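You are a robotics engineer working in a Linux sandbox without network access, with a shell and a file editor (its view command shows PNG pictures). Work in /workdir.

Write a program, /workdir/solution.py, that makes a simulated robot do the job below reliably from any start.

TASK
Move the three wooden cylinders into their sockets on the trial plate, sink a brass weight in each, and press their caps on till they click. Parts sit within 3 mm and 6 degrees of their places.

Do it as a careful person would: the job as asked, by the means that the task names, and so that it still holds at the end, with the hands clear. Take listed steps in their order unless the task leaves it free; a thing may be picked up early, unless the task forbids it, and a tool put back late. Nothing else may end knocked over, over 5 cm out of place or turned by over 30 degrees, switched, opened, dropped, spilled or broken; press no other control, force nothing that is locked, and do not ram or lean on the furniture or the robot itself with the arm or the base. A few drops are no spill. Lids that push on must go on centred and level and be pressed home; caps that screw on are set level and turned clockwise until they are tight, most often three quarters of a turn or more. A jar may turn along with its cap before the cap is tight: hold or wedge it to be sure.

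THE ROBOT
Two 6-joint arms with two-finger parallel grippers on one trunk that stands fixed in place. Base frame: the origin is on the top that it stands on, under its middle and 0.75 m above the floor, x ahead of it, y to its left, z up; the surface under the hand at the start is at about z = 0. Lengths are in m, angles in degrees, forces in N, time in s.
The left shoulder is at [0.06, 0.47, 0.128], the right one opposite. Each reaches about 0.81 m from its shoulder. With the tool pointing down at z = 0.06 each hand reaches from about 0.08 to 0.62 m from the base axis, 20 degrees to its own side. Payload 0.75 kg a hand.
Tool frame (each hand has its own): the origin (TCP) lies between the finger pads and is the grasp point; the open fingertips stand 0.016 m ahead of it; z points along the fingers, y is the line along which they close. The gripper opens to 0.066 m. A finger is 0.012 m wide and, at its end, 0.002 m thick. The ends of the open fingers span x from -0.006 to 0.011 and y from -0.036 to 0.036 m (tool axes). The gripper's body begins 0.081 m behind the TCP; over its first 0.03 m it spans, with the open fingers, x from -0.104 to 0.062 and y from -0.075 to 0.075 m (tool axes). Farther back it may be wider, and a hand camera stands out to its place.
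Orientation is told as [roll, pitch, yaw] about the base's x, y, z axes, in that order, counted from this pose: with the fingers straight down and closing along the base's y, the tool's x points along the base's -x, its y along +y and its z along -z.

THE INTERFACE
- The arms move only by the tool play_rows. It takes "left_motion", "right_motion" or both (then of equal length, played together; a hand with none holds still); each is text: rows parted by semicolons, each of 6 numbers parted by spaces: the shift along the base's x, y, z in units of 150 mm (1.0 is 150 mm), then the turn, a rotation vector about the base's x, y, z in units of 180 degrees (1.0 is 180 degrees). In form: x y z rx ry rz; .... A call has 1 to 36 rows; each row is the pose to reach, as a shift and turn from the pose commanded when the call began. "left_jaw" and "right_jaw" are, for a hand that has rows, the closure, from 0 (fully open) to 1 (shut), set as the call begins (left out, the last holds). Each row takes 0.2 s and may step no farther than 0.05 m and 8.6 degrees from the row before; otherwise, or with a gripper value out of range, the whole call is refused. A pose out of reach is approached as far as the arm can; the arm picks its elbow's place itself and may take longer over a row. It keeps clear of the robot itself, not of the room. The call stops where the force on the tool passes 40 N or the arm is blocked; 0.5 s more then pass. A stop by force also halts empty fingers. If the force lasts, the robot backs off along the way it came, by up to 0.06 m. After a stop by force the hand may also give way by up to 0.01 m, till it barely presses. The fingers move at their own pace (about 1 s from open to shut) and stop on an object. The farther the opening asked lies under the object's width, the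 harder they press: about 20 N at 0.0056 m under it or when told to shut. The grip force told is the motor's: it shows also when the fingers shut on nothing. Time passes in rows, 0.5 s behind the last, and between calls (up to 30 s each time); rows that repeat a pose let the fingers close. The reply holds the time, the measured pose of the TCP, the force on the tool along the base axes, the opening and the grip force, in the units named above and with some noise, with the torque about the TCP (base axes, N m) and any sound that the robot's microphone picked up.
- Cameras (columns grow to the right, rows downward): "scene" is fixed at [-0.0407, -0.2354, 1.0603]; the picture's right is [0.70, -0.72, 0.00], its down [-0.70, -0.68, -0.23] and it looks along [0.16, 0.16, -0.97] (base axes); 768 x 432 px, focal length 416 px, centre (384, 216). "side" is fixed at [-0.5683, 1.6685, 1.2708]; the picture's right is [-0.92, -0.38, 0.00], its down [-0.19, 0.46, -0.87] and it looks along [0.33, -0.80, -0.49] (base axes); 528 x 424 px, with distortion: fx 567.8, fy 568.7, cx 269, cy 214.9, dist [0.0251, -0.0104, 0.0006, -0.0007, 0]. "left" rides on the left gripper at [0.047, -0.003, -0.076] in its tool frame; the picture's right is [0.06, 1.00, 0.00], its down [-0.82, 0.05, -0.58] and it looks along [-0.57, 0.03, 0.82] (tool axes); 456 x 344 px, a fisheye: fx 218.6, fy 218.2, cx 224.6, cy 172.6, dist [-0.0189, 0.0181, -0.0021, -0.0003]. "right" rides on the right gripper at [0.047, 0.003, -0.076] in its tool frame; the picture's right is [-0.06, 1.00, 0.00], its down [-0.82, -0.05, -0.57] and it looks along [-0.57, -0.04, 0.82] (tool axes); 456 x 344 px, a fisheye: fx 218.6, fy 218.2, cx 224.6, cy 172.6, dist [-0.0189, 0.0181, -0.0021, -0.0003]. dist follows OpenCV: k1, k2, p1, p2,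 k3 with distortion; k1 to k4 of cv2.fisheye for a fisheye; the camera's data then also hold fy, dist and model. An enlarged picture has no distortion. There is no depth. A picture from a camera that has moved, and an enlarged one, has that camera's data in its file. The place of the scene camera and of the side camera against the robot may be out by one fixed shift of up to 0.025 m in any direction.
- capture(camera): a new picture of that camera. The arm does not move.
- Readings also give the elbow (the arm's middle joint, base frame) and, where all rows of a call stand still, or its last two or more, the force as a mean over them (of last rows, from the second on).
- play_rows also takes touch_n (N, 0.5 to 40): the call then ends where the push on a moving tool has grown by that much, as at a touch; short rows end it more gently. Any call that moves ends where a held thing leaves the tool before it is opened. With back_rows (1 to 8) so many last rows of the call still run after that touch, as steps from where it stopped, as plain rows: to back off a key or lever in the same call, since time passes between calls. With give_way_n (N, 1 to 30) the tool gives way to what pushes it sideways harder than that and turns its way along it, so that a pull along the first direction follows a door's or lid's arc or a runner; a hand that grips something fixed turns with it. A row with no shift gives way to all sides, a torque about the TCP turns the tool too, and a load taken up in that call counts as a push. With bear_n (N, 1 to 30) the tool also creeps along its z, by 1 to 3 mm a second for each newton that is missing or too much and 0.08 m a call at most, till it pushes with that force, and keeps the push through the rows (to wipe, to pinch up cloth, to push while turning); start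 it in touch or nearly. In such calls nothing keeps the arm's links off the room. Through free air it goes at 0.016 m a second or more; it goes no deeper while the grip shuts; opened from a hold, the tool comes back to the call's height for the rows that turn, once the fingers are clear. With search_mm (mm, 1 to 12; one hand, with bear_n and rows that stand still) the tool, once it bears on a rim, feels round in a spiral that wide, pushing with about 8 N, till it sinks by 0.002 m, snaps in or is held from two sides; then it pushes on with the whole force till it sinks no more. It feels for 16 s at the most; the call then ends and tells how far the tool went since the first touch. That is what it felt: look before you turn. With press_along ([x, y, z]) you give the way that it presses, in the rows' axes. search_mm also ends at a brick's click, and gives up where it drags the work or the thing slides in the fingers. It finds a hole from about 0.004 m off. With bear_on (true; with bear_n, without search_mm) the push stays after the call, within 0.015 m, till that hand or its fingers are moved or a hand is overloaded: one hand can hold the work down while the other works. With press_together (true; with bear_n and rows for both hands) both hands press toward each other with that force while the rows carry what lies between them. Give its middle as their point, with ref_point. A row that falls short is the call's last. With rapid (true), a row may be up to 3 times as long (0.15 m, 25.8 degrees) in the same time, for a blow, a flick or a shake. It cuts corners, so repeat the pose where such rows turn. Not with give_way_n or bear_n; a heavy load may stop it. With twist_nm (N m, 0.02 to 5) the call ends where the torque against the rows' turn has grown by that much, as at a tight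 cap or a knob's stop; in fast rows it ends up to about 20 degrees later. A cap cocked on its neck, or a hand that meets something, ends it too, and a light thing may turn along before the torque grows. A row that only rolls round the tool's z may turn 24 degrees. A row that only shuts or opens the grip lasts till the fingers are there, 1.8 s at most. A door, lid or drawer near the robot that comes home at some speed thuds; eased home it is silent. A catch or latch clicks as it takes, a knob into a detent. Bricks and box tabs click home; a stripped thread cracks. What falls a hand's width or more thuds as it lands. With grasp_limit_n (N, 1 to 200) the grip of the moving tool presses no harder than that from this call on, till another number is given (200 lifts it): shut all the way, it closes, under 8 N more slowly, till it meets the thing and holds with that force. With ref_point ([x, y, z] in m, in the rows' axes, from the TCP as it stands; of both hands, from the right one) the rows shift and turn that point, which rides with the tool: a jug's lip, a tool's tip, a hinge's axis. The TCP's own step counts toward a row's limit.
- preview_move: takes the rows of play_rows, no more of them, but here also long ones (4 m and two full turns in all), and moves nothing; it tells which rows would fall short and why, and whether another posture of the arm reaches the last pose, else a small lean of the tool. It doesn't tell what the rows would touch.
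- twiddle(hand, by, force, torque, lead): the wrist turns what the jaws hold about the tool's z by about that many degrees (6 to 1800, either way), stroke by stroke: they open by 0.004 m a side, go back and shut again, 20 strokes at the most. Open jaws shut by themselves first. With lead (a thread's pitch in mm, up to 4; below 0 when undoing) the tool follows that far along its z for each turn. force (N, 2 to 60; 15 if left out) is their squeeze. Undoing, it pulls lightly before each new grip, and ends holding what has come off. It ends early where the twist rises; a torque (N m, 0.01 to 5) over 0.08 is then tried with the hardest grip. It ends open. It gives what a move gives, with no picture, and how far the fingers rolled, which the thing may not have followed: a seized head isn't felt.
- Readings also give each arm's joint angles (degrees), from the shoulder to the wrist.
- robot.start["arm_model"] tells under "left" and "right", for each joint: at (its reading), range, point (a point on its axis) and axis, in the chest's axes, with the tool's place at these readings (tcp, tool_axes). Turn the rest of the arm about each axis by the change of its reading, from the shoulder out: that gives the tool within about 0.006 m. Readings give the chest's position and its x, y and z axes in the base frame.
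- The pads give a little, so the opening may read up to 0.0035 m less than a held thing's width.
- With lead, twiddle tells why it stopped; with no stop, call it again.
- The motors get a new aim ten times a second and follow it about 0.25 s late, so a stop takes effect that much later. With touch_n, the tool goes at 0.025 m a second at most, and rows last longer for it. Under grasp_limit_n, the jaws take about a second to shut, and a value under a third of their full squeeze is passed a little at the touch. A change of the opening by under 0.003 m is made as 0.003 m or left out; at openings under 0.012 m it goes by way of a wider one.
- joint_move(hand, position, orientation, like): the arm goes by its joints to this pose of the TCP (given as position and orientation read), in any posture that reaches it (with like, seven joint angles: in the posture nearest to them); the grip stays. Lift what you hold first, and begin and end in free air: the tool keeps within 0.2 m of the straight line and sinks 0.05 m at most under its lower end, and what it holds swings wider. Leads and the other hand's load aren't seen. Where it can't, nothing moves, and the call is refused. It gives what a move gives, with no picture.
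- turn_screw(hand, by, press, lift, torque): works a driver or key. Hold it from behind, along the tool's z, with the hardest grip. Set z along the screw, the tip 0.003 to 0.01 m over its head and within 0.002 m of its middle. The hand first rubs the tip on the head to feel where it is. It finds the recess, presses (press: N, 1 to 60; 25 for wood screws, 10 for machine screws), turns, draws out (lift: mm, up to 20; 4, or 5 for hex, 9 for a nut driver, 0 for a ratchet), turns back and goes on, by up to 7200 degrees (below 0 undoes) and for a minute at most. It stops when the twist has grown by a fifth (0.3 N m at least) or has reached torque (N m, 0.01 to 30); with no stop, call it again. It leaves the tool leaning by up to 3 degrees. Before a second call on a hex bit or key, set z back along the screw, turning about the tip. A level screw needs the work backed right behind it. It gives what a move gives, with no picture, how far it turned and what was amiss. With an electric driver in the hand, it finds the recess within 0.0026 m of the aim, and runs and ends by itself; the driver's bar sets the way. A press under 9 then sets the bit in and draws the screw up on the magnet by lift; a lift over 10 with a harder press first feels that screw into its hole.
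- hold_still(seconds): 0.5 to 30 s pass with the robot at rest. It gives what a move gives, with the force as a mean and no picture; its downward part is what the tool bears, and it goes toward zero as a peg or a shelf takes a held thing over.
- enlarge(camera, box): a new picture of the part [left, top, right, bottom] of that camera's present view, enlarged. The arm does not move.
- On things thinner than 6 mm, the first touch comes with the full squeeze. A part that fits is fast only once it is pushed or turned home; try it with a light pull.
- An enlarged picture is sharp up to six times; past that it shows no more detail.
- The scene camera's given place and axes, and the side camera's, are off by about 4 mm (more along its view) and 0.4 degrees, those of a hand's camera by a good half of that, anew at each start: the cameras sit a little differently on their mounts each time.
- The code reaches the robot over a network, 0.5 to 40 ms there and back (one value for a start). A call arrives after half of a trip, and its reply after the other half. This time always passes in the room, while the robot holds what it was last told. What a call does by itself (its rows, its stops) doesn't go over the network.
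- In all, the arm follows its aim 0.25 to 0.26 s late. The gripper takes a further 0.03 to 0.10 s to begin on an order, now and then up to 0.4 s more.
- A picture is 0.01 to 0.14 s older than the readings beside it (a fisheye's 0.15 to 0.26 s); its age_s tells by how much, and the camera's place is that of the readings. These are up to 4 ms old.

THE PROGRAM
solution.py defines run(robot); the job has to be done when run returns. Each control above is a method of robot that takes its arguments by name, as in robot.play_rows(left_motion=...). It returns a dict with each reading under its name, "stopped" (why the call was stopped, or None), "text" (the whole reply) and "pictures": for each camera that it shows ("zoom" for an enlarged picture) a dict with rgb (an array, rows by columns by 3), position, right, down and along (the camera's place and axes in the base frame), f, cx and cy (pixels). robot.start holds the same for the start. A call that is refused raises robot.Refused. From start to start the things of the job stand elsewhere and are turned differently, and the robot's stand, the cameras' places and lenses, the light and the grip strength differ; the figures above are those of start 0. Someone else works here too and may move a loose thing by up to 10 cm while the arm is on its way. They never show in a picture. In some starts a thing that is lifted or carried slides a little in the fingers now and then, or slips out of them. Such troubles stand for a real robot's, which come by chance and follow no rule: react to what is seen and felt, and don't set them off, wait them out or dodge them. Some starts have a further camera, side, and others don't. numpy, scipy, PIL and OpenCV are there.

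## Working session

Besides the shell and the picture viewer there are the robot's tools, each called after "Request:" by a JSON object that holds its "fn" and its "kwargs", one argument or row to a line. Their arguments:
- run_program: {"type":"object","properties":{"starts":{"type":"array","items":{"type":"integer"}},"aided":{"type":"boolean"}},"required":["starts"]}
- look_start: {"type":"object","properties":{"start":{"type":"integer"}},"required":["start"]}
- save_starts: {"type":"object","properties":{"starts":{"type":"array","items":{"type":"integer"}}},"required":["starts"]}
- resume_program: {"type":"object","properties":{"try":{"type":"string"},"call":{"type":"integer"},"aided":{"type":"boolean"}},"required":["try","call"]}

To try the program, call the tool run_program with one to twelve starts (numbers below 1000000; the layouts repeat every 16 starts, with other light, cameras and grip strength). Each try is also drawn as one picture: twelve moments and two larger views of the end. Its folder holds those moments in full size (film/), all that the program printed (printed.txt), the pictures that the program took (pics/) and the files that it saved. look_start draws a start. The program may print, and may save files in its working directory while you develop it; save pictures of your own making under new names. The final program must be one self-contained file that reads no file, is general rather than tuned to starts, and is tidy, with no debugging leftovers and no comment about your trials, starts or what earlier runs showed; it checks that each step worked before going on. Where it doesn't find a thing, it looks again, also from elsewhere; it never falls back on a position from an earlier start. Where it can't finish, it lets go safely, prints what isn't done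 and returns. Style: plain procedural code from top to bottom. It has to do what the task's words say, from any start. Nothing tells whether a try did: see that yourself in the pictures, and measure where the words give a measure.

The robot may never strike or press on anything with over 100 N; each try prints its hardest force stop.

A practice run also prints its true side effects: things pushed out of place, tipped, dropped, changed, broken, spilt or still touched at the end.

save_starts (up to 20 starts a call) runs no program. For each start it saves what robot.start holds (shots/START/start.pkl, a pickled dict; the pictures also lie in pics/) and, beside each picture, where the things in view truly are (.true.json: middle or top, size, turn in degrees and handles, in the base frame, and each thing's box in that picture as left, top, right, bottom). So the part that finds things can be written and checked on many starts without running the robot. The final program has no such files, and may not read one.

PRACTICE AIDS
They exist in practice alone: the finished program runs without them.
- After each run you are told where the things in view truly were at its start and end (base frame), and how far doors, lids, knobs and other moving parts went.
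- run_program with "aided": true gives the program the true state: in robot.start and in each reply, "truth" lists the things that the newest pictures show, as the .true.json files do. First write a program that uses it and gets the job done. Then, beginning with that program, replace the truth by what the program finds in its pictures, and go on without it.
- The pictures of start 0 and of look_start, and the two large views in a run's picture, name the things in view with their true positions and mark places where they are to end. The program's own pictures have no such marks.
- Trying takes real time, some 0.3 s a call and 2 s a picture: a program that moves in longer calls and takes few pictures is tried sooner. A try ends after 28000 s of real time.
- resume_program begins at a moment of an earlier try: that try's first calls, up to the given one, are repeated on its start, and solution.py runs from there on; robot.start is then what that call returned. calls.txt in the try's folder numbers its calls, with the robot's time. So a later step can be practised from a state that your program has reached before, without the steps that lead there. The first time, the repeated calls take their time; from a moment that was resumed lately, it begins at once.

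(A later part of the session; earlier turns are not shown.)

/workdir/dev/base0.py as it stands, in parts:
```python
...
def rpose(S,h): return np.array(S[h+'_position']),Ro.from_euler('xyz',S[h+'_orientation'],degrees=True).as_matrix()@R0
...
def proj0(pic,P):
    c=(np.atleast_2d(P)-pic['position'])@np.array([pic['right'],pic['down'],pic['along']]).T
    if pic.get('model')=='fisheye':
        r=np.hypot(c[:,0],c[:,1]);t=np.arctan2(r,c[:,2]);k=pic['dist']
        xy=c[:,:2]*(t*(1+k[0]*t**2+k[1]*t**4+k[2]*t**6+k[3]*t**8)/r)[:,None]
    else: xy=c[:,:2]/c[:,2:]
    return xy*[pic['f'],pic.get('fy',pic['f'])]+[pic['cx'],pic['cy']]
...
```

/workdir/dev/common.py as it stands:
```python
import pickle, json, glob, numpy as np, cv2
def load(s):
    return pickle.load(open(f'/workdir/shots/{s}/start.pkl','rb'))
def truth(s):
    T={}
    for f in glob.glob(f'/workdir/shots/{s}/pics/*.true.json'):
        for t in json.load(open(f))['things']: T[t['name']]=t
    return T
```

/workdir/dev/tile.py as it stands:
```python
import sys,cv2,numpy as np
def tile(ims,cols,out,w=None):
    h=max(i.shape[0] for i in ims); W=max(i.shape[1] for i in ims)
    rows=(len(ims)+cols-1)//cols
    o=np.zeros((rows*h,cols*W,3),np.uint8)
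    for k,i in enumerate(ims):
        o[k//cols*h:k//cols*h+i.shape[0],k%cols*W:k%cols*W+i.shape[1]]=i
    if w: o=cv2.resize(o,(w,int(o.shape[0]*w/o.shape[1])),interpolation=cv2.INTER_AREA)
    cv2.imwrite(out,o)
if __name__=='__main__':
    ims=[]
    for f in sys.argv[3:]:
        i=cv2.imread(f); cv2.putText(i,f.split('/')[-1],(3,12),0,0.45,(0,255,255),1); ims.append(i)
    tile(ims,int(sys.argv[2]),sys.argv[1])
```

```bash
cd /workdir; sed 's/np.float64//' runs/006*/printed.txt; cd dev; python3 -c "
from common import *
from base0 import *
from tile import tile
L=pickle.load(open('../runs/006_start9/log.pkl','rb'))
ims=[];im2=[]
for n,k,r in L:
    if 'left_position' in r: p,R=rpose(r,'left')
    if k.get('tag')=='grip':
        z=r['pictures']['zoom'];ax=1 if len(ims)<1 else 0
        if z['f']>1200: continue
        a,b=np.meshgrid(np.arange(-150,150,.4),np.arange(-270,40,.4))
        X=p+(a[...,None]*R[:,ax]+b[...,None]*R[:,2])*1e-3
        U=proj0(z,X.reshape(-1,3)).reshape(*a.shape,2).astype('f4')
        o=cv2.remap(z['rgb'][:,:,::-1].copy(),U[...,0],U[...,1],1);o=(255*(o/255)**0.6).astype('u1')
        for g in range(-140,150,20): o[::3,int((g+150)/.4)]=(0,0,255); cv2.putText(o,str(g),(int((g+150)/.4),12),0,.4,(255,0,0))
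        for g in range(-260,40,20): o[int((g+270)/.4),::3]=(0,0,255); cv2.putText(o,str(g),(0,int((g+270)/.4)),0,.4,(255,0,0))
        ims.append(o)
    if k.get('tag')=='fingers' and n=='capture': im2.append((255*(r['pictures']['left']['rgb'][:,:,::-1]/255)**0.6).astype('u1'))
tile(ims,2,'../tmp/a.png');tile(im2[:6],3,'../tmp/b.png')
"
```

```text
0 0.0659
0.2 0.0531
0.4 0.04
0.6 0.0259
0.8 0.0131
1 0.0
0 0.0659
arr [ 0.35  0.66 -0.84 -1.27  0.99  1.2 ] [-6.2, 10.5, -5.7]
1 [ 0.89  1.44 -1.23 -1.13  1.11  1.02] [7.2, -10.8, 4.5]
0.5 [ 0.86  1.41 -1.2  -1.12  1.1   1.  ] [5.6, -9.3, 3.1]
1 [ 0.85  1.37 -1.16 -1.12  1.1   0.98] [5.5, -9.0, 2.7]
2 [ 0.84  1.34 -1.12 -1.12  1.08  0.98] [5.4, -7.6, 2.7]
4 [ 0.83  1.3  -1.1  -1.22  1.12  0.98] [4.4, -6.4, 2.1]
8 [ 0.76  1.12 -0.95 -1.22  1.04  1.01] [3.8, -4.6, 0.6]
16 [ 0.7   1.04 -1.06 -1.21  1.13  0.95] [1.9, -2.7, 1.1]
-1 [ 0.03 -0.11 -0.11 -1.07  0.62 -0.01] [-6.8, 9.5, -5.8]
0.5 [ 0.05 -0.09 -0.19 -1.08  0.67  0.02] [-6.1, 9.1, -5.3]
1 [ 0.06 -0.04 -0.27 -1.08  0.7   0.03] [-5.6, 8.0, -5.0]
2 [ 0.08 -0.07 -0.29 -1.08  0.65  0.05] [-5.0, 8.6, -3.7]
4 [ 0.13  0.01 -0.44 -1.1   0.73  0.1 ] [-4.1, 5.9, -3.1]
8 [ 0.13  0.1  -0.55 -1.07  0.75  0.  ] [-1.6, 2.2, -1.0]
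16 [ 0.21  0.13 -0.5  -0.99  0.67  0.06] [-0.2, 0.3, -0.3]
('ramp', (0.25)) [ 0.1  -0.13 -0.24 -1.25  0.32  0.24] [-3.8, 2.8, -1.9]
('ramp', (0.5)) [ 0.27  0.02 -0.26 -1.5   0.75  0.39] [-6.9, 8.2, -5.3]
('ramp', (0.75)) [ 0.17 -0.16 -0.   -1.53  0.52  0.45] [-6.6, 7.1, -4.5]
('ramp', (1.0)) [ 0.21 -0.27  0.15 -1.47  0.33  0.53] [-4.9, 7.1, -3.0]
('ramp', (1.25)) [ 0.03  0.03 -0.18 -1.24  0.69  0.38] [-6.5, 8.6, -5.5]
('ramp', (1.5)) [ 0.06 -0.04  0.03 -1.27  0.4   0.48] [-7.5, 9.8, -5.9]
('ramp', (1.75)) [ 0.19 -0.01 -0.05 -1.48  0.39  0.5 ] [-7.8, 8.4, -4.2]
('ramp', (2.0)) [ 0.01  0.16 -0.39 -1.17  0.79  0.45] [-6.8, 9.3, -4.8]
dither [ 0.57  0.65 -0.48 -1.34  0.44  0.66] [3.3, -5.5, 2.0]
('ramp', (-0.25)) [ 0.81  0.89 -0.73 -1.08  0.8   0.9 ] [1.9, -3.0, -1.0]
('ramp', (-0.5)) [ 0.76  1.14 -0.98 -0.91  0.94  0.68] [4.5, -5.6, 1.5]
('ramp', (-0.75)) [ 0.7   1.45 -1.32 -0.96  1.1   0.58] [6.4, -9.7, 4.0]
('ramp', (-1.0)) [ 0.94  1.21 -0.88 -1.29  0.75  0.84] [7.2, -10.4, 4.3]
('ramp', (-1.25)) [ 0.67  1.49 -1.15 -0.98  0.97  0.87] [6.4, -10.5, 3.2]
('ramp', (-1.5)) [ 0.98  1.28 -0.88 -1.17  0.64  0.98] [8.0, -10.6, 4.3]
('ramp', (-1.75)) [ 0.73  1.49 -1.1  -0.88  0.89  0.75] [6.3, -9.3, 3.1]
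('ramp', (-2.0)) [ 0.73  1.35 -1.14 -0.8   0.88  0.61] [6.1, -10.0, 4.6]
dither [ 0.46  0.95 -0.85 -1.15  0.91  0.71] [4.3, -7.0, 3.1]
arr [-0.22  0.01 -1.05 -0.41  0.56  0.16] [4.4, -4.5, 3.8]
1 [ 0.77  0.58 -1.82 -0.39  1.11  0.45] [6.7, -3.8, 3.3]
0.5 [ 0.75  0.57 -1.78 -0.39  1.09  0.43] [5.1, -3.9, 3.8]
1 [ 0.74  0.53 -1.73 -0.39  1.08  0.42] [5.0, -3.2, 3.5]
2 [ 0.71  0.5  -1.66 -0.39  1.05  0.39] [5.2, -2.3, 2.0]
4 [ 0.68  0.44 -1.54 -0.39  0.98  0.36] [3.6, -2.5, 1.2]
8 [ 0.61  0.37 -1.46 -0.39  0.97  0.39] [2.9, -2.1, 1.6]
16 [ 0.52  0.34 -1.47 -0.39  1.01  0.3 ] [1.1, -1.2, 1.1]
-1 [-0.43 -0.69 -0.17 -0.42  0.59 -0.25] [-4.9, 2.9, -4.6]
0.5 [-0.4  -0.66 -0.23 -0.42  0.62 -0.22] [-4.9, 3.0, -4.2]
1 [-0.41 -0.68 -0.24 -0.37  0.58 -0.23] [-4.8, 1.6, -4.1]
2 [-0.35 -0.62 -0.33 -0.37  0.61 -0.17] [-3.7, 1.3, -2.8]
4 [-0.27 -0.66 -0.38 -0.4   0.55 -0.08] [-3.1, 1.9, -2.4]
8 [-0.28 -0.6  -0.52 -0.35  0.55 -0.2 ] [-2.5, 1.2, -1.3]
16 [-0.13 -0.54 -0.59 -0.35  0.56 -0.04] [-1.9, -0.1, -0.1]
('ramp', (0.25)) [-0.31 -0.78 -0.35 -0.6   0.31 -0.12] [-3.2, 0.7, -0.8]
('ramp', (0.5)) [-0.38 -0.69 -0.16 -0.61  0.52 -0.38] [-6.2, 2.7, -5.9]
('ramp', (0.75)) [-0.41 -0.75 -0.03 -0.6   0.36 -0.3 ] [-5.7, 2.3, -4.1]
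('ramp', (1.0)) [-0.03 -0.27 -0.63 -0.67  0.91  0.09] [-5.3, 2.3, -4.9]
('ramp', (1.25)) [ 0.14 -0.5  -0.44 -0.82  0.74  0.36] [-5.3, 1.8, -4.8]
('ramp', (1.5)) [ 0.03 -0.72 -0.23 -0.94  0.47  0.17] [-3.8, 2.2, -4.2]
('ramp', (1.75)) [-0.13 -0.68 -0.17 -0.55  0.84  0.16] [-4.0, 2.3, -5.0]
('ramp', (2.0)) [-0.11 -0.93 -0.16 -0.7   0.64 -0.12] [-4.9, 2.8, -5.8]
dither [ 0.41 -0.32 -0.69 -0.56  0.77  0.28] [-1.1, -0.7, -1.3]
('ramp', (-0.25)) [ 0.64 -0.05 -0.95 -0.31  1.02  0.42] [3.4, -0.6, 1.0]
('ramp', (-0.5)) [ 0.74  0.03 -1.18 -0.22  0.73  0.41] [7.0, -3.3, 3.5]
('ramp', (-0.75)) [ 0.51  0.06 -1.21 -0.14  0.87  0.28] [6.6, -2.8, 4.3]
('ramp', (-1.0)) [ 0.41  0.07 -1.18 -0.1   1.04  0.07] [5.8, -2.6, 4.0]
('ramp', (-1.25)) [ 0.68  0.05 -1.17 -0.44  0.93  0.32] [5.1, -3.4, 4.0]
('ramp', (-1.5)) [ 0.39  0.14 -1.13 -0.27  0.99  0.33] [5.4, -3.4, 4.9]
('ramp', (-1.75)) [ 0.2   0.05 -1.09 -0.18  0.8   0.16] [5.8, -3.8, 3.5]
('ramp', (-2.0)) [ 0.43  0.07 -1.2  -0.23  1.06  0.37] [5.6, -4.6, 3.5]
dither [ 0.04 -0.26 -0.84 -0.43  0.85  0.02] [-3.3, 3.0, -3.4]
```

View /workdir/tmp/a.png

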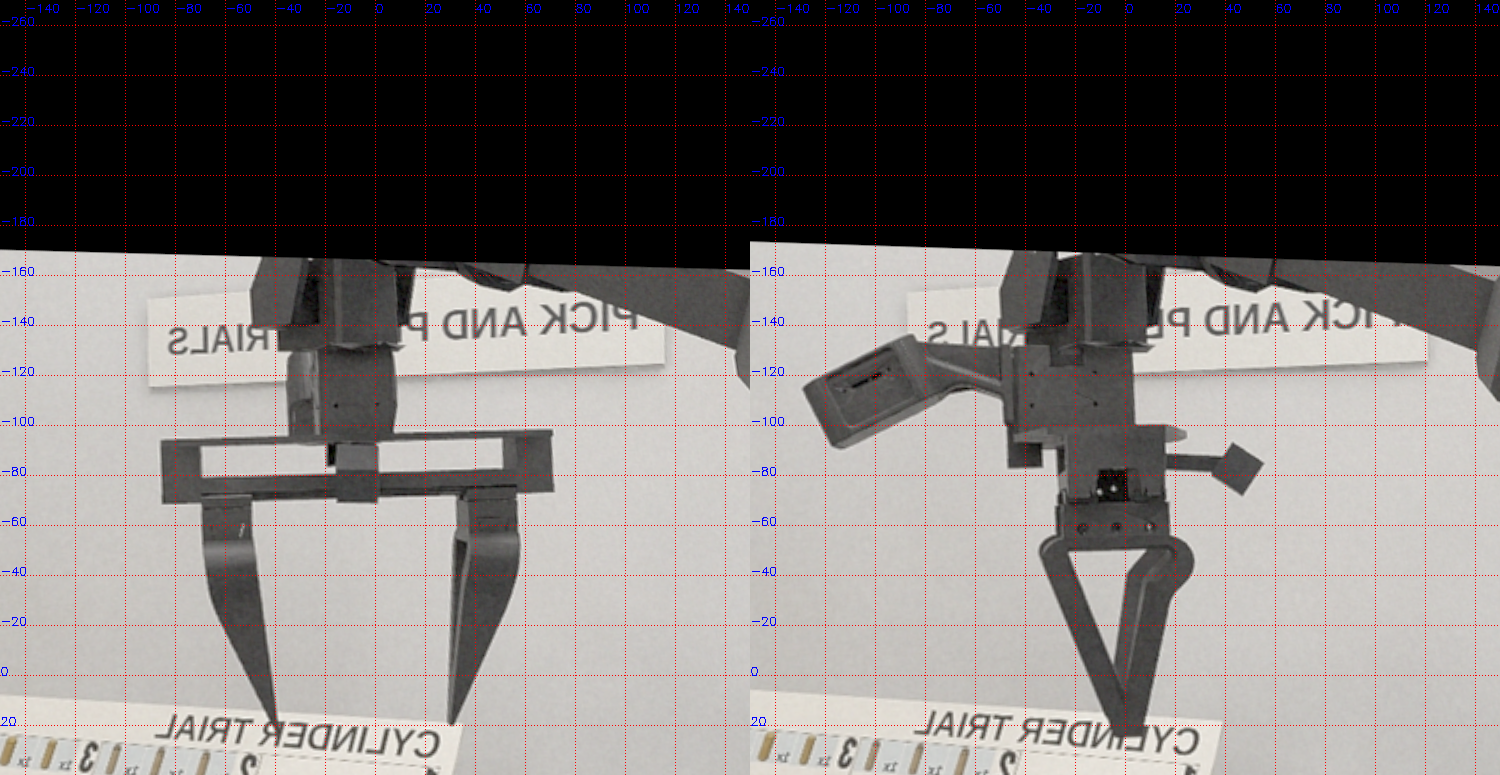

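View /workdir/tmp/b.png

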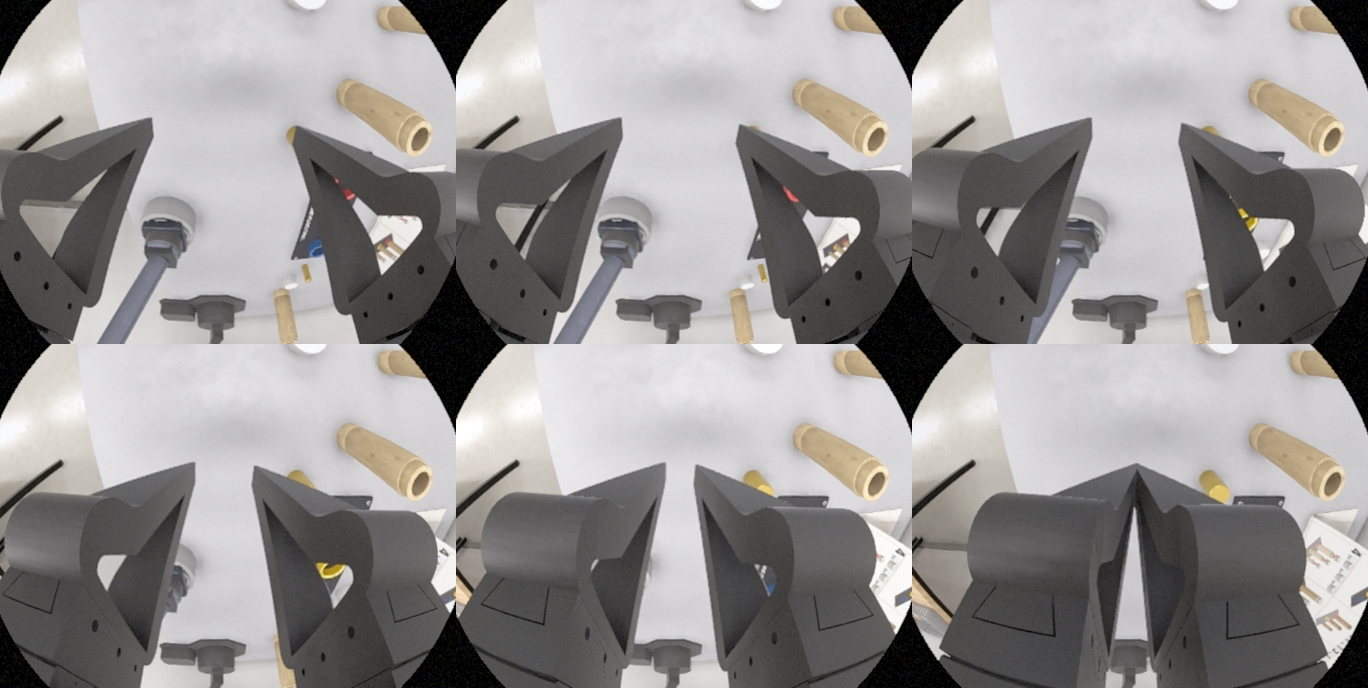

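```bash
cd /workdir
mkdir -p src; cat > src/10_head.py <<'E'
"""Cylinder trial: tubes into their sockets, a weight into each, then the caps.

The scene camera maps the table. The arms are soft and read some degrees off, so
every grasp and every fit is steered by the hand's camera: models of the plate,
the parts and the fingers are fitted to the edges in its pictures.
Lengths are in metres and angles in radians unless a name says otherwise.
"""
import cv2
import numpy as np
from scipy.spatial import ConvexHull
from scipy.spatial.transform import Rotation

MM = 0.001
DEG = np.pi / 180
UP = np.array([0.0, 0.0, 1.0])
HANDS = ("left", "right")

# The parts, each from large to small.
SIZES = ("large", "medium", "small")
RADIUS = {"tube": (0.026, 0.022, 0.018), "weight": (0.015, 0.012, 0.009), "cap": (0.0265, 0.0225, 0.0185)}
HEIGHT = {"tube": (0.18, 0.15, 0.12), "weight": (0.051,) * 3, "cap": (0.032,) * 3}
NECK_STEP, NECK_HEIGHT = 0.003, 0.012
BORE_PLAY, BORE_DEPTH = 0.0007, 0.052
WEIGHT_CHAMFER = 0.001
FOOT_CHAMFER = 0.001

# The plate, with its origin under the middle socket and y toward the red one.
PLATE_BACK, PLATE_FRONT, PLATE_HALF, PLATE_TOP = -0.056, 0.048, 0.15, 0.008
SOCKET_PITCH, SOCKET_PLAY, SOCKET_WALL, SOCKET_TOP, SOCKET_CHAMFER = 0.095, 0.001, 0.005, 0.028, 0.002
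SOCKET_COLOURS = ("red", "yellow", "blue")

# A finger's sections in tool axes: x from, x to, y from, y to (beyond half the opening), z.
FINGER_TIP = (-0.005, 0.007, 0.0, 0.002, 0.016)
FINGER_ROOT = (-0.03, 0.027, 0.007, 0.036, -0.055)


# ---------------------------------------------------------------- geometry

def unit(v):
    return v / np.maximum(np.linalg.norm(v, axis=-1, keepdims=True), 1e-12)


def turn(vector):
    return Rotation.from_rotvec(vector).as_matrix()


def turn_vector(matrix):
    return Rotation.from_matrix(matrix).as_rotvec()


def swing(a, b):
    """The shortest rotation that takes direction a to direction b."""
    axis = np.cross(a, b)
    return turn(unit(axis) * np.arctan2(np.linalg.norm(axis), a @ b))


def about_y(a):
    return np.array([[np.cos(a), 0, np.sin(a)], [0, 1, 0], [-np.sin(a), 0, np.cos(a)]])


def about_z(a):
    return np.array([[np.cos(a), -np.sin(a), 0], [np.sin(a), np.cos(a), 0], [0, 0, 1]])


def pose(at, rot=np.eye(3)):
    matrix = np.eye(4)
    matrix[:3, :3], matrix[:3, 3] = rot, at
    return matrix


def carry(frame, points):
    return points @ frame[:3, :3].T + frame[:3, 3]


def nudge(frame, step):
    """A pose shifted by step[:3] and turned about its own origin by step[3:]."""
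    return pose(frame[:3, 3] + step[:3], turn(step[3:]) @ frame[:3, :3])


def gap(frame, goal):
    """The step that nudges frame onto goal."""
    return np.r_[goal[:3, 3] - frame[:3, 3], turn_vector(goal[:3, :3] @ frame[:3, :3].T)]


def ramp(x, zero, one):
    return np.clip((x - zero) / (one - zero), 0, 1)


E
cat > src/20_models.py <<'E'
# ---------------------------------------------------------------- models of the things

# Every face of a model, with the material that it shows.
FACES = {"table": "grey", "wood": "wood", "rim": "wood", "bore": "wood", "brass": "brass", "skirt": "grey",
         "lid": "grey", "plate": "black", "finger": "black", "knuckle": "black",
         "red": "red", "yellow": "yellow", "blue": "blue"}


def ring(face, inner, outer, low, high, y=0.0):
    return {"face": face, "inner": inner, "outer": outer, "low": low, "high": high, "centre": np.array([0, y, 0])}


def block(face, first, second):
    """The solid between two rectangles, each given as x from, x to, y from, y to, z."""
    corners = np.array([(x, y, z) for x0, x1, y0, y1, z in (first, second)
                        for x, y in ((x0, y0), (x1, y0), (x1, y1), (x0, y1))])
    return {"face": face, "corners": corners, "planes": np.unique(ConvexHull(corners).equations.round(9), axis=0)}


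def make_part(kind, size, frame):
    r, h = RADIUS[kind][size], HEIGHT[kind][size]
    if kind == "tube":
        bore, neck, floor = RADIUS["weight"][size] + BORE_PLAY, r - NECK_STEP, h - BORE_DEPTH
        solids = [ring("wood", 0, r - FOOT_CHAMFER, 0, FOOT_CHAMFER),
                  ring("wood", bore, r, FOOT_CHAMFER, h - NECK_HEIGHT),
                  ring("wood", bore, neck, h - NECK_HEIGHT, h - 1e-5), ring("rim", bore, neck, h - 1e-5, h),
                  ring("bore", bore - 1e-5, bore, floor, h), ring("bore", 0, bore, floor - MM, floor)]
    elif kind == "weight":
        solids = [ring("brass", 0, r, WEIGHT_CHAMFER, h - WEIGHT_CHAMFER), ring("brass", 0, r - WEIGHT_CHAMFER, 0, h)]
    else:
        solids = [ring("skirt", 0, r, 0, h - 1e-5), ring("lid", 0, r, h - 1e-5, h)]
    return {"kind": kind, "size": size, "radius": r, "height": h, "pose": frame, "solids": solids}


def make_plate(frame):
    outline = (PLATE_BACK, PLATE_FRONT, -PLATE_HALF, PLATE_HALF)
    solids = [block("plate", (*outline, 0), (*outline, PLATE_TOP))]
    for size, colour in enumerate(SOCKET_COLOURS):
        inner, y = RADIUS["tube"][size] + SOCKET_PLAY, (1 - size) * SOCKET_PITCH
        lip = SOCKET_TOP - SOCKET_CHAMFER
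        solids += [ring(colour, inner, inner + SOCKET_WALL, PLATE_TOP, lip, y),
                   ring(colour, inner + SOCKET_CHAMFER, inner + SOCKET_WALL, lip, SOCKET_TOP, y)]
    return {"kind": "plate", "pose": frame, "solids": solids}


def make_fingers(frame, opening):
    solids = []
    for side in (-1, 1):
        sections = [(x0, x1, side * (opening / 2 + y0), side * (opening / 2 + y1), z) for x0, x1, y0, y1, z in
                    (FINGER_TIP, FINGER_ROOT, (0.0, 0.03, 0.005, 0.036, -0.04), (-0.06, 0.032, 0.005, 0.036, -0.08))]
        solids += [block("finger", *sections[:2]), block("knuckle", *sections[2:])]
    return {"kind": "fingers", "pose": frame, "solids": solids, "in_hand": True}


def hit(solid, eye, rays):
    """How far each ray runs from the eye until it meets the solid (all in the solid's axes)."""
    with np.errstate(divide="ignore", invalid="ignore"):
        if "planes" in solid:
            slope = solid["planes"][:, :3] @ rays.T
            run = -(solid["planes"] @ np.r_[eye, 1])[:, None] / slope
            enter, leave = np.where(slope < 0, run, -np.inf).max(0), np.where(slope > 0, run, np.inf).min(0)
        else:
            eye = eye - solid["centre"]
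            flat = rays[:, 0] ** 2 + rays[:, 1] ** 2
            nearest = -(rays[:, :2] @ eye[:2]) / flat
            miss = eye[:2] @ eye[:2] - nearest ** 2 * flat
            outer, inner = (np.sqrt((solid[key] ** 2 - miss) / flat) for key in ("outer", "inner"))
            low, high = ((solid[key] - eye[2]) / rays[:, 2] for key in ("low", "high"))
            enter = np.maximum(nearest - outer, np.minimum(low, high))
            leave = np.minimum(nearest + outer, np.maximum(low, high))
            enter = np.where(abs(enter - nearest) < inner, nearest + inner, enter)
        return np.where((enter < leave) & (enter > 0), enter, np.inf)


def cast(things, eye, rays):
    """For each ray, the distance to what it meets first, and that thing's number and face."""
    depth, owner, face = np.full(len(rays), 9.0), np.full(len(rays), -1), np.full(len(rays), "table", "U8")
    for number, thing in enumerate(things):
        rot = thing["pose"][:3, :3]
        local_eye, local_rays = (eye - thing["pose"][:3, 3]) @ rot, rays @ rot
        near = np.arange(len(rays))
        if "radius" in thing:
            middle = UP * thing["height"] / 2 - local_eye
            reach = thing["radius"] ** 2 + thing["height"] ** 2 / 4
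            near = near[middle @ middle - (local_rays @ middle) ** 2 < 1.01 * reach]
        for solid in thing["solids"]:
            run = hit(solid, local_eye, local_rays[near])
            first = run < depth[near]
            depth[near[first]], owner[near[first]], face[near[first]] = run[first], number, solid["face"]
    return depth, owner, face


def contour(solid, eye, spacing):
    """Points and tangents along every curve of a solid that may show as an edge."""
    lines, curves = [], []
    if "planes" in solid:
        c = solid["corners"]
        for i in range(4):
            lines += [(c[i], c[(i + 1) % 4]), (c[i + 4], c[(i + 1) % 4 + 4]), (c[i], c[i + 4])]
    else:
        centre, levels = solid["centre"], {round(solid["low"], 4), round(solid["high"], 4)}
        for radius in {solid["inner"], solid["outer"]} - {0}:
            for z in levels:
                count = int(np.clip(2 * np.pi * radius / spacing / np.linalg.norm(centre + z * UP - eye), 12, 90))
                a = np.arange(count) * 2 * np.pi / count
                curves.append((centre + np.c_[radius * np.cos(a), radius * np.sin(a), np.full(count, z)],
                               np.c_[-np.sin(a), np.cos(a), np.zeros(count)]))
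        x, y = (eye - centre)[:2]
        if np.hypot(x, y) > solid["outer"]:
            for a in np.arctan2(y, x) + np.array([-1, 1]) * np.arccos(solid["outer"] / np.hypot(x, y)):
                foot = centre + solid["outer"] * np.array([np.cos(a), np.sin(a), 0])
                lines.append((foot + solid["low"] * UP, foot + solid["high"] * UP))
    for a, b in lines:
        count = int(min(np.linalg.norm(unit(a - eye) - unit(b - eye)) / spacing, 40))
        share = (np.arange(count)[:, None] + 0.5) / max(count, 1)
        curves.append((a + share * (b - a), np.tile(unit(b - a), (count, 1))))
    return curves


def expected_edges(things, wanted, eye, spacing):
    """The visible edges of the wanted things, as points with normals that lead off the face."""
    points, tangents, owner, face = [], [], [], []
    for number in wanted:
        frame = things[number]["pose"]
        for solid in things[number]["solids"]:
            if solid["face"] not in ("bore", "knuckle"):
                for p, t in contour(solid, (eye - frame[:3, 3]) @ frame[:3, :3], spacing):
                    points.append(carry(frame, p))
                    tangents.append(t @ frame[:3, :3].T)
                    owner += [number] * len(p)
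                    face += [solid["face"]] * len(p)
    points, owner, face = np.vstack(points), np.array(owner), np.array(face)
    normals = unit(np.cross(np.vstack(tangents), points - eye))
    rays = unit(np.vstack([points - 1e-4 * normals, points + 1e-4 * normals]) - eye)
    depth, met, met_face = (a.reshape(2, -1) for a in cast(things, eye, rays))
    on = (met == owner) & (met_face == face)
    beyond = np.where(on[0], met_face[1], met_face[0])
    keep = (on[0] != on[1]) & (np.where(on[0], depth[1], depth[0]) > np.linalg.norm(points - eye, axis=1) - MM)
    keep &= ~(np.isin(beyond, ("rim", "lid", "knuckle")) & (met[0] == met[1]))
    keep &= ~(np.isin(face, ("plate", "finger")) & (beyond != "table"))
    return {"point": points[keep], "normal": np.where(on[0, :, None], normals, -normals)[keep],
            "owner": owner[keep], "face": face[keep], "beyond": beyond[keep]}


E
cat > src/30_pictures.py <<'E'
# ---------------------------------------------------------------- pictures

def camera_pose(picture):
    axes = np.array([picture["right"], picture["down"], picture["along"]]).T
    return pose(picture["position"], Rotation.from_matrix(axes).as_matrix())


def grey_of(picture):
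    """The colour that the grey table and walls have in a whole picture."""
    rgb = picture["rgb"][::3, ::3].reshape(-1, 3).astype(float)
    rgb = rgb[(rgb.max(1) > 0.5 * np.percentile(rgb.max(1), 80)) & (np.ptp(rgb, axis=1) < 0.45 * rgb.max(1))]
    tint = np.median(rgb / rgb.mean(1, keepdims=True), axis=0)
    return tint * np.median(rgb.mean(1))


def make_view(picture, grey):
    """A picture with its colours scaled so that the table is about (1, 1, 1)."""
    image = cv2.GaussianBlur((picture["rgb"] / grey).astype(np.float32), (0, 0), 0.7)
    return {"image": image, "focal": np.array([picture["f"], picture.get("fy", picture["f"])]),
            "centre": np.array([picture["cx"], picture["cy"]]) - 0.5,
            "fisheye": picture["dist"] if picture.get("model") == "fisheye" else None}


def pixels(view, camera, points):
    """Where points show in a view, and whether they lie within it."""
    local = (points - camera[:3, 3]) @ camera[:3, :3]
    off = np.maximum(np.hypot(local[..., 0], local[..., 1]), 1e-9)
    angle = np.arctan2(off, local[..., 2])
    if view["fisheye"] is None:
        scale = 1 / np.maximum(local[..., 2], 1e-4)
    else:
        scale = angle * np.polyval([*view["fisheye"][::-1], 1], angle ** 2) / off
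    uv = local[..., :2] * scale[..., None] * view["focal"] + view["centre"]
    rows, columns = view["image"].shape[:2]
    inside = (uv[..., 0] > 1) & (uv[..., 0] < columns - 2) & (uv[..., 1] > 1) & (uv[..., 1] < rows - 2)
    return uv, inside & (angle < 60 * DEG)


def colours(view, camera, points):
    uv, inside = pixels(view, camera, points)
    flat = np.resize(uv.astype(np.float32), (inside.size // 1000 + 1, 1000, 2))
    rgb = cv2.remap(view["image"], flat, None, cv2.INTER_LINEAR, borderMode=cv2.BORDER_REPLICATE)
    return rgb.reshape(-1, 3)[:inside.size].reshape(*inside.shape, 3), inside


def tone(rgb):
    """Brightness, red over green, and green over blue."""
    total = rgb[..., 0] + rgb[..., 1] + rgb[..., 2] + 0.06
    return total / 3, (rgb[..., 0] - rgb[..., 1]) / total, (rgb[..., 1] - rgb[..., 2]) / total


def likeness(material, rgb):
    """How well colours suit a material, from 0 to 1."""
    light, red, gold = tone(rgb)
    if material == "black":
        return ramp(light, 0.65, 0.45) * ramp(np.hypot(red, gold) * light, 0.07, 0.04)
    if material == "grey":
        return ramp(light, 0.4, 0.6) * ramp(np.hypot(red, gold), 0.08, 0.045)
    if material == "red":
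        return ramp(red, 0.15, 0.25) * ramp(gold, 0.15, 0.08) * ramp(light, 0.12, 0.22)
    if material == "blue":
        return ramp(gold, -0.07, -0.13) * ramp(light, 0.1, 0.2)
    warm = ramp(red, 0.3, 0.22) * ramp(light, 0.12, 0.25)
    if material == "yellow":
        return warm * ramp(gold, 0.18, 0.27)
    if material == "brass":
        return warm * ramp(gold - 0.7 * red, 0.075, 0.115)
    return warm * ramp(gold, 0.035, 0.07) * ramp(red, 0.01, 0.035) * ramp(gold - 0.7 * red, 0.14, 0.1)


def edge_quality(face, beyond, inner, outer):
    """How well the colours on both sides suit an edge from a face to what lies beyond, from 0 to 1."""
    material = FACES[face]
    (light, red, gold), (light_out, red_out, gold_out) = tone(inner), tone(outer)
    step, hue = np.log(light / light_out), np.hypot(red - red_out, gold - gold_out)
    if material == "black":
        change = ramp(-step, 0.3, 0.7)
    elif face == "lid":
        change = np.maximum(ramp(step, 0.02, 0.12), ramp(hue, 0.04, 0.08))
    elif face == "skirt":
        change = np.maximum(ramp(abs(step), 0.04, 0.2), ramp(hue, 0.04, 0.08))
    elif material == FACES[beyond]:
        change = ramp(step, 0.1, 0.35) if beyond == "bore" else ramp(step, 0.04, 0.2)
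    else:
        change = np.maximum(ramp(hue, 0.03, 0.07), ramp(step, 0.6, 1.0))
    return likeness(material, inner) * change


def edge_qualities(edges, inner, outer):
    quality = np.zeros(inner.shape[:-1])
    for face, beyond in set(zip(edges["face"], edges["beyond"])):
        rows = (edges["face"] == face) & (edges["beyond"] == beyond)
        quality[rows] = edge_quality(face, beyond, inner[rows], outer[rows])
    return quality


def some(edges, rows):
    return {key: value[rows] for key, value in edges.items()}


def find_edges(views, camera, edges, reach):
    """Look across each expected edge, up to the angle reach, in the sharpest view that shows it.

    Gives the angle by which it lies off, how good it is (-1: not in view) and the angle of a pixel there.
    """
    count = len(edges["point"])
    offset, quality, grain = np.zeros(count), np.full(count, -1.0), np.ones(count)
    rays = unit(edges["point"] - camera[:3, 3])
    for view in sorted(views, key=lambda v: -v["focal"][0]):
        step = max(0.8 / view["focal"][0], reach / 14)
        half = max(int(np.ceil(reach / step)), 2)
        across = np.arange(-half - 4, half + 5) * step
        rows = np.nonzero((quality < 0) & pixels(view, camera, edges["point"])[1])[0]
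        line = camera[:3, 3] + rays[rows, None] + across[:, None] * edges["normal"][rows, None]
        rgb, inside = colours(view, camera, line)
        rows, rgb = rows[inside.all(1)], rgb[inside.all(1)]
        slope = np.linalg.norm(rgb[:, 4:-2] - rgb[:, 2:-4], axis=2)
        before, here, after = slope[:, :-2], slope[:, 1:-1], slope[:, 2:]
        inner, outer = (rgb[:, 1:-7] + rgb[:, 2:-6]) / 2, (rgb[:, 6:-2] + rgb[:, 7:-1]) / 2
        good = edge_qualities(some(edges, rows), inner, outer) * (here >= before) * (here > after)
        merit = good * here / (here + 0.1) * np.exp(-(across[4:-4] / (half * step)) ** 2)
        best = np.arange(len(rows)), merit.argmax(1)
        fine = (after - before)[best] / np.maximum(2 * (2 * here - before - after)[best], 1e-6)
        offset[rows] = across[4:-4][best[1]] + step * np.clip(fine, -0.5, 0.5)
        quality[rows], grain[rows] = good[best], 1 / view["focal"][0]
    return offset, quality, grain


def fit(views, camera, things, freedom, reaches, spacing=0.016):
    """Fit the camera and the things to the edges in views that were taken from one place.

    freedom maps "camera" or a thing's number to the covariance of its pose; what it does not name stays,
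    and things in the hand move with the camera. The things get their new poses, the share of their
    edges that were found ("support") and the number in view ("shown").
    Gives the camera's pose and covariance.
    """
    camera = {"pose": camera}
    bodies = [camera if key == "camera" else things[key] for key in freedom]
    stiffness = np.zeros((6 * len(bodies),) * 2)
    for k, covariance in enumerate(freedom.values()):
        stiffness[6 * k:6 * k + 6, 6 * k:6 * k + 6] = np.linalg.inv(covariance)
    in_hand = np.array([thing.get("in_hand", False) for thing in things])
    wanted = [n for n, thing in enumerate(things) if n in freedom or ("camera" in freedom and not in_hand[n])]
    moved = np.zeros(len(stiffness))
    for reach in reaches:
        eye = camera["pose"][:3, 3]
        edges = expected_edges(things, wanted, eye, spacing)
        offset, quality, grain = find_edges(views, camera["pose"], edges, reach)
        distance = np.linalg.norm(edges["point"] - eye, axis=1)
        noise = np.hypot(0.6 * grain, 0.15 * MM / distance)
        columns = []
        for key, body in zip(freedom, bodies):
            share = -1.0 * ~in_hand[edges["owner"]] if key == "camera" else edges["owner"] == key
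            lever = np.cross(edges["point"] - body["pose"][:3, 3], edges["normal"])
            columns.append(np.c_[edges["normal"], lever] * (share / distance)[:, None])
        slope, step = np.hstack(columns), np.zeros(len(moved))
        for width in np.geomspace(reach, reach / 8, 8):
            rest = offset - slope @ step
            weight = ramp(quality, 0.2, 0.8) / noise ** 2 / (1 + (rest / np.maximum(width, 2 * noise)) ** 2) ** 2
            normal = slope.T @ (slope * weight[:, None]) + stiffness
            step = np.linalg.solve(normal, slope.T @ (weight * offset) - stiffness @ moved)
        moved += step
        before = camera["pose"]
        for k, body in enumerate(bodies):
            body["pose"] = nudge(body["pose"], step[6 * k:6 * k + 6])
        for number in np.nonzero(in_hand)[0]:
            things[number]["pose"] = camera["pose"] @ np.linalg.inv(before) @ things[number]["pose"]
    found = (quality > 0.3) & (abs(offset - slope @ step) < 2.5 * noise)
    for number in wanted:
        shown = (edges["owner"] == number) & (quality >= 0)
        firm = shown & ((edges["face"] != "skirt") | found)
        things[number].update(shown=int(shown.sum()), support=found[firm].sum() / max(firm.sum(), 1))
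    covariance = np.linalg.inv(normal)
    for k, body in enumerate(bodies):
        body["covariance"] = covariance[6 * k:6 * k + 6, 6 * k:6 * k + 6]
    return camera["pose"], camera.get("covariance")


def spread(sideways, upward, lean, spin):
    """The covariance of a pose, from standard deviations in mm and degrees."""
    return np.diag(np.array([sideways * MM, sideways * MM, upward * MM, lean * DEG, lean * DEG, spin * DEG]) ** 2)


def aim(view, camera, things, wanted, reach):
    """Turn a camera, by up to the angle reach each way, until the wanted things lie on their colours."""
    eye = camera[:3, 3]
    edges = expected_edges(things, wanted, eye, 0.03)
    edges = some(edges, pixels(view, camera, edges["point"])[1] & (edges["beyond"] != "bore"))
    if len(edges["point"]) == 0:
        return camera
    edges = some(edges, slice(None, None, len(edges["point"]) // 150 + 1))
    rays, margin = unit(edges["point"] - eye), 0.6 * DEG
    middle = unit(rays.mean(0))
    side = unit(np.cross(middle, camera[:3, 1]))
    grid = np.arange(-round(reach / margin / 1.4), round(reach / margin / 1.4) + 1) * margin * 1.4
    rolls = np.arange(-int(reach / DEG / 2.5), int(reach / DEG / 2.5) + 1) * 2.5 * DEG
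    trials = np.stack(np.meshgrid(grid, grid, rolls), -1).reshape(-1, 3) @ [side, np.cross(middle, side), middle]
    inner, outer = (colours(view, camera, eye + (turn(trials) @ (rays + s * edges["normal"]).T).transpose(2, 0, 1))[0]
                    for s in (-margin, margin))
    merit = edge_qualities(edges, inner, outer).mean(0) - 0.04 * (np.linalg.norm(trials, axis=1) / reach) ** 2
    return nudge(camera, np.r_[0, 0, 0, -trials[merit.argmax()]])


E
cat > dev/lib.py <<'E'
import glob,pickle,json,time,sys
for _f in sorted(glob.glob('/workdir/src/*.py')): exec(compile(open(_f).read(),_f,'exec'))
np.set_printoptions(precision=2,suppress=True,linewidth=200)
from common import load,truth
from tile import tile
KN={'tall wooden cylinder':('tube',0),'medium wooden cylinder':('tube',1),'short wooden cylinder':('tube',2),'large brass weight':('weight',0),'medium brass weight':('weight',1),'small brass weight':('weight',2),'large cylinder cap':('cap',0),'medium cylinder cap':('cap',1),'small cylinder cap':('cap',2)}
def true_parts(s):
    T=truth(s); return [make_part(*KN[n],pose([*T[n]['centre'][:2],0])) for n in KN]
def draw(view,camera,things,scale=1,spacing=0.016,reach=0.01):
    o=np.clip(view['image'][:,:,::-1]*150,0,255).astype('u1'); o=cv2.resize(o,None,fx=scale,fy=scale,interpolation=cv2.INTER_CUBIC)
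    e=expected_edges(things,range(len(things)),camera[:3,3],spacing); off,q,g=find_edges([view],camera,e,reach)
    uv,ins=pixels(view,camera,e['point'])
    for u,a,b,c in zip(uv[ins],off[ins],q[ins],g[ins]):
        cv2.circle(o,tuple((((u+.5)*scale-.5)*16).astype(int).tolist()),14,(0,255,0) if b>.3 and abs(a)<1.5*c else (255,255,0) if b>.3 else (255,0,255),-1,cv2.LINE_AA,4)
    return o
E
cd dev; cat > t1.py <<'E'
from lib import *
L=pickle.load(open('../runs/004_start5/log.pkl','rb'))
ims=[]
for n,k,r in L:
    if 'left_position' in r: S=r
    if n=='capture':
        p=r['pictures']['left'];g=grey_of(p);v=make_view(p,g);c0=camera_pose(p)
        tool=pose(S['left_position'],Rotation.from_euler('xyz',S['left_orientation'],degrees=True).as_matrix()@np.diag([-1,1,-1]))
        th=true_parts(5)+[make_plate(pose([0.317,-0.072,0]))]
        t=time.time();c=aim(v,c0,th+[make_fingers(tool,0.066)],range(10),7*DEG);t1=time.time()
        th.append(make_fingers(c@np.linalg.inv(c0)@tool,0.066))
        c,cov=fit([v],c,th,{'camera':spread(8,8,4,4),10:spread(3,3,.2,.2)},[0.05,0.03,0.015,0.01])
        print(gap(c0,c)/[MM,MM,MM,DEG,DEG,DEG],np.sqrt(np.diag(cov))/[MM,MM,MM,DEG,DEG,DEG],np.array([t['support'] for t in th]),round(t1-t,2),round(time.time()-t1,2))
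        ims.append(draw(v,c,th,1.7))
tile([ims[i] for i in (0,3,5,10)],2,'../tmp/a.png')
E
python3 t1.py
```

```text
[-4.43 -1.68  1.52 -0.77 -0.28  2.95] [0.82 0.4  0.34 0.07 0.15 0.04] [0.   1.   0.97 0.65 1.   1.   1.   1.   0.   0.96 0.63] 0.05 0.06
[-5.99 -0.04  0.5  -0.94 -0.72  2.99] [0.43 0.45 0.17 0.08 0.07 0.04] [0.   0.99 0.96 0.58 0.   0.   0.   1.   1.   0.85 0.69] 0.04 0.06
[-6.93 -0.79  0.39 -0.66 -0.96  3.07] [0.52 0.31 0.22 0.06 0.09 0.04] [0.   0.99 0.88 0.17 1.   1.   1.   1.   1.   0.94 0.65] 0.05 0.06
[-4.31  0.71 -0.61 -0.9  -0.72  3.05] [0.48 0.24 0.35 0.05 0.08 0.03] [0.79 0.74 0.97 0.   1.   0.96 1.   1.   1.   0.94 0.58] 0.04 0.06
[-6.54 -0.83  0.63 -0.72 -0.95  2.87] [0.57 0.34 0.25 0.06 0.1  0.04] [0.   0.99 0.88 0.12 0.   0.96 1.   1.   1.   0.95 0.66] 0.05 0.06
[-6.31 -0.21  0.84 -1.1  -0.12  2.98] [0.4  0.28 0.19 0.05 0.06 0.04] [0.   0.98 0.96 0.   0.   0.75 1.   1.   1.   0.95 0.65] 0.05 0.06
[-5.73 -1.24  3.02 -1.03  0.07  2.87] [0.52 0.38 0.53 0.07 0.09 0.05] [0.   1.   0.71 1.   0.5  1.   1.   1.   1.   0.9  0.67] 0.04 0.06
[-4.04 -0.97  0.28 -1.23 -0.74  2.95] [0.7  0.32 0.55 0.06 0.13 0.05] [0.   0.64 0.92 0.67 1.   0.86 1.   1.   1.   0.96 0.64] 0.04 0.06
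[-3.98 -1.09 -0.14 -0.86 -0.76  2.89] [1.05 0.46 1.   0.09 0.14 0.06] [0.78 0.   0.93 0.67 0.95 1.   1.   1.   1.   0.94 0.6 ] 0.04 0.05
[-2.55 -0.49  0.05 -0.4  -1.03  2.79] [0.72 0.31 0.47 0.06 0.13 0.04] [0.   0.   0.99 0.57 1.   0.96 1.   1.   1.   0.95 0.66] 0.04 0.06
[-4.81  2.11  0.41 -1.16 -0.44  2.81] [0.52 0.5  0.17 0.11 0.1  0.05] [0.   0.96 0.76 0.   0.   0.   0.   1.   0.95 0.91 0.74] 0.04 0.06
```

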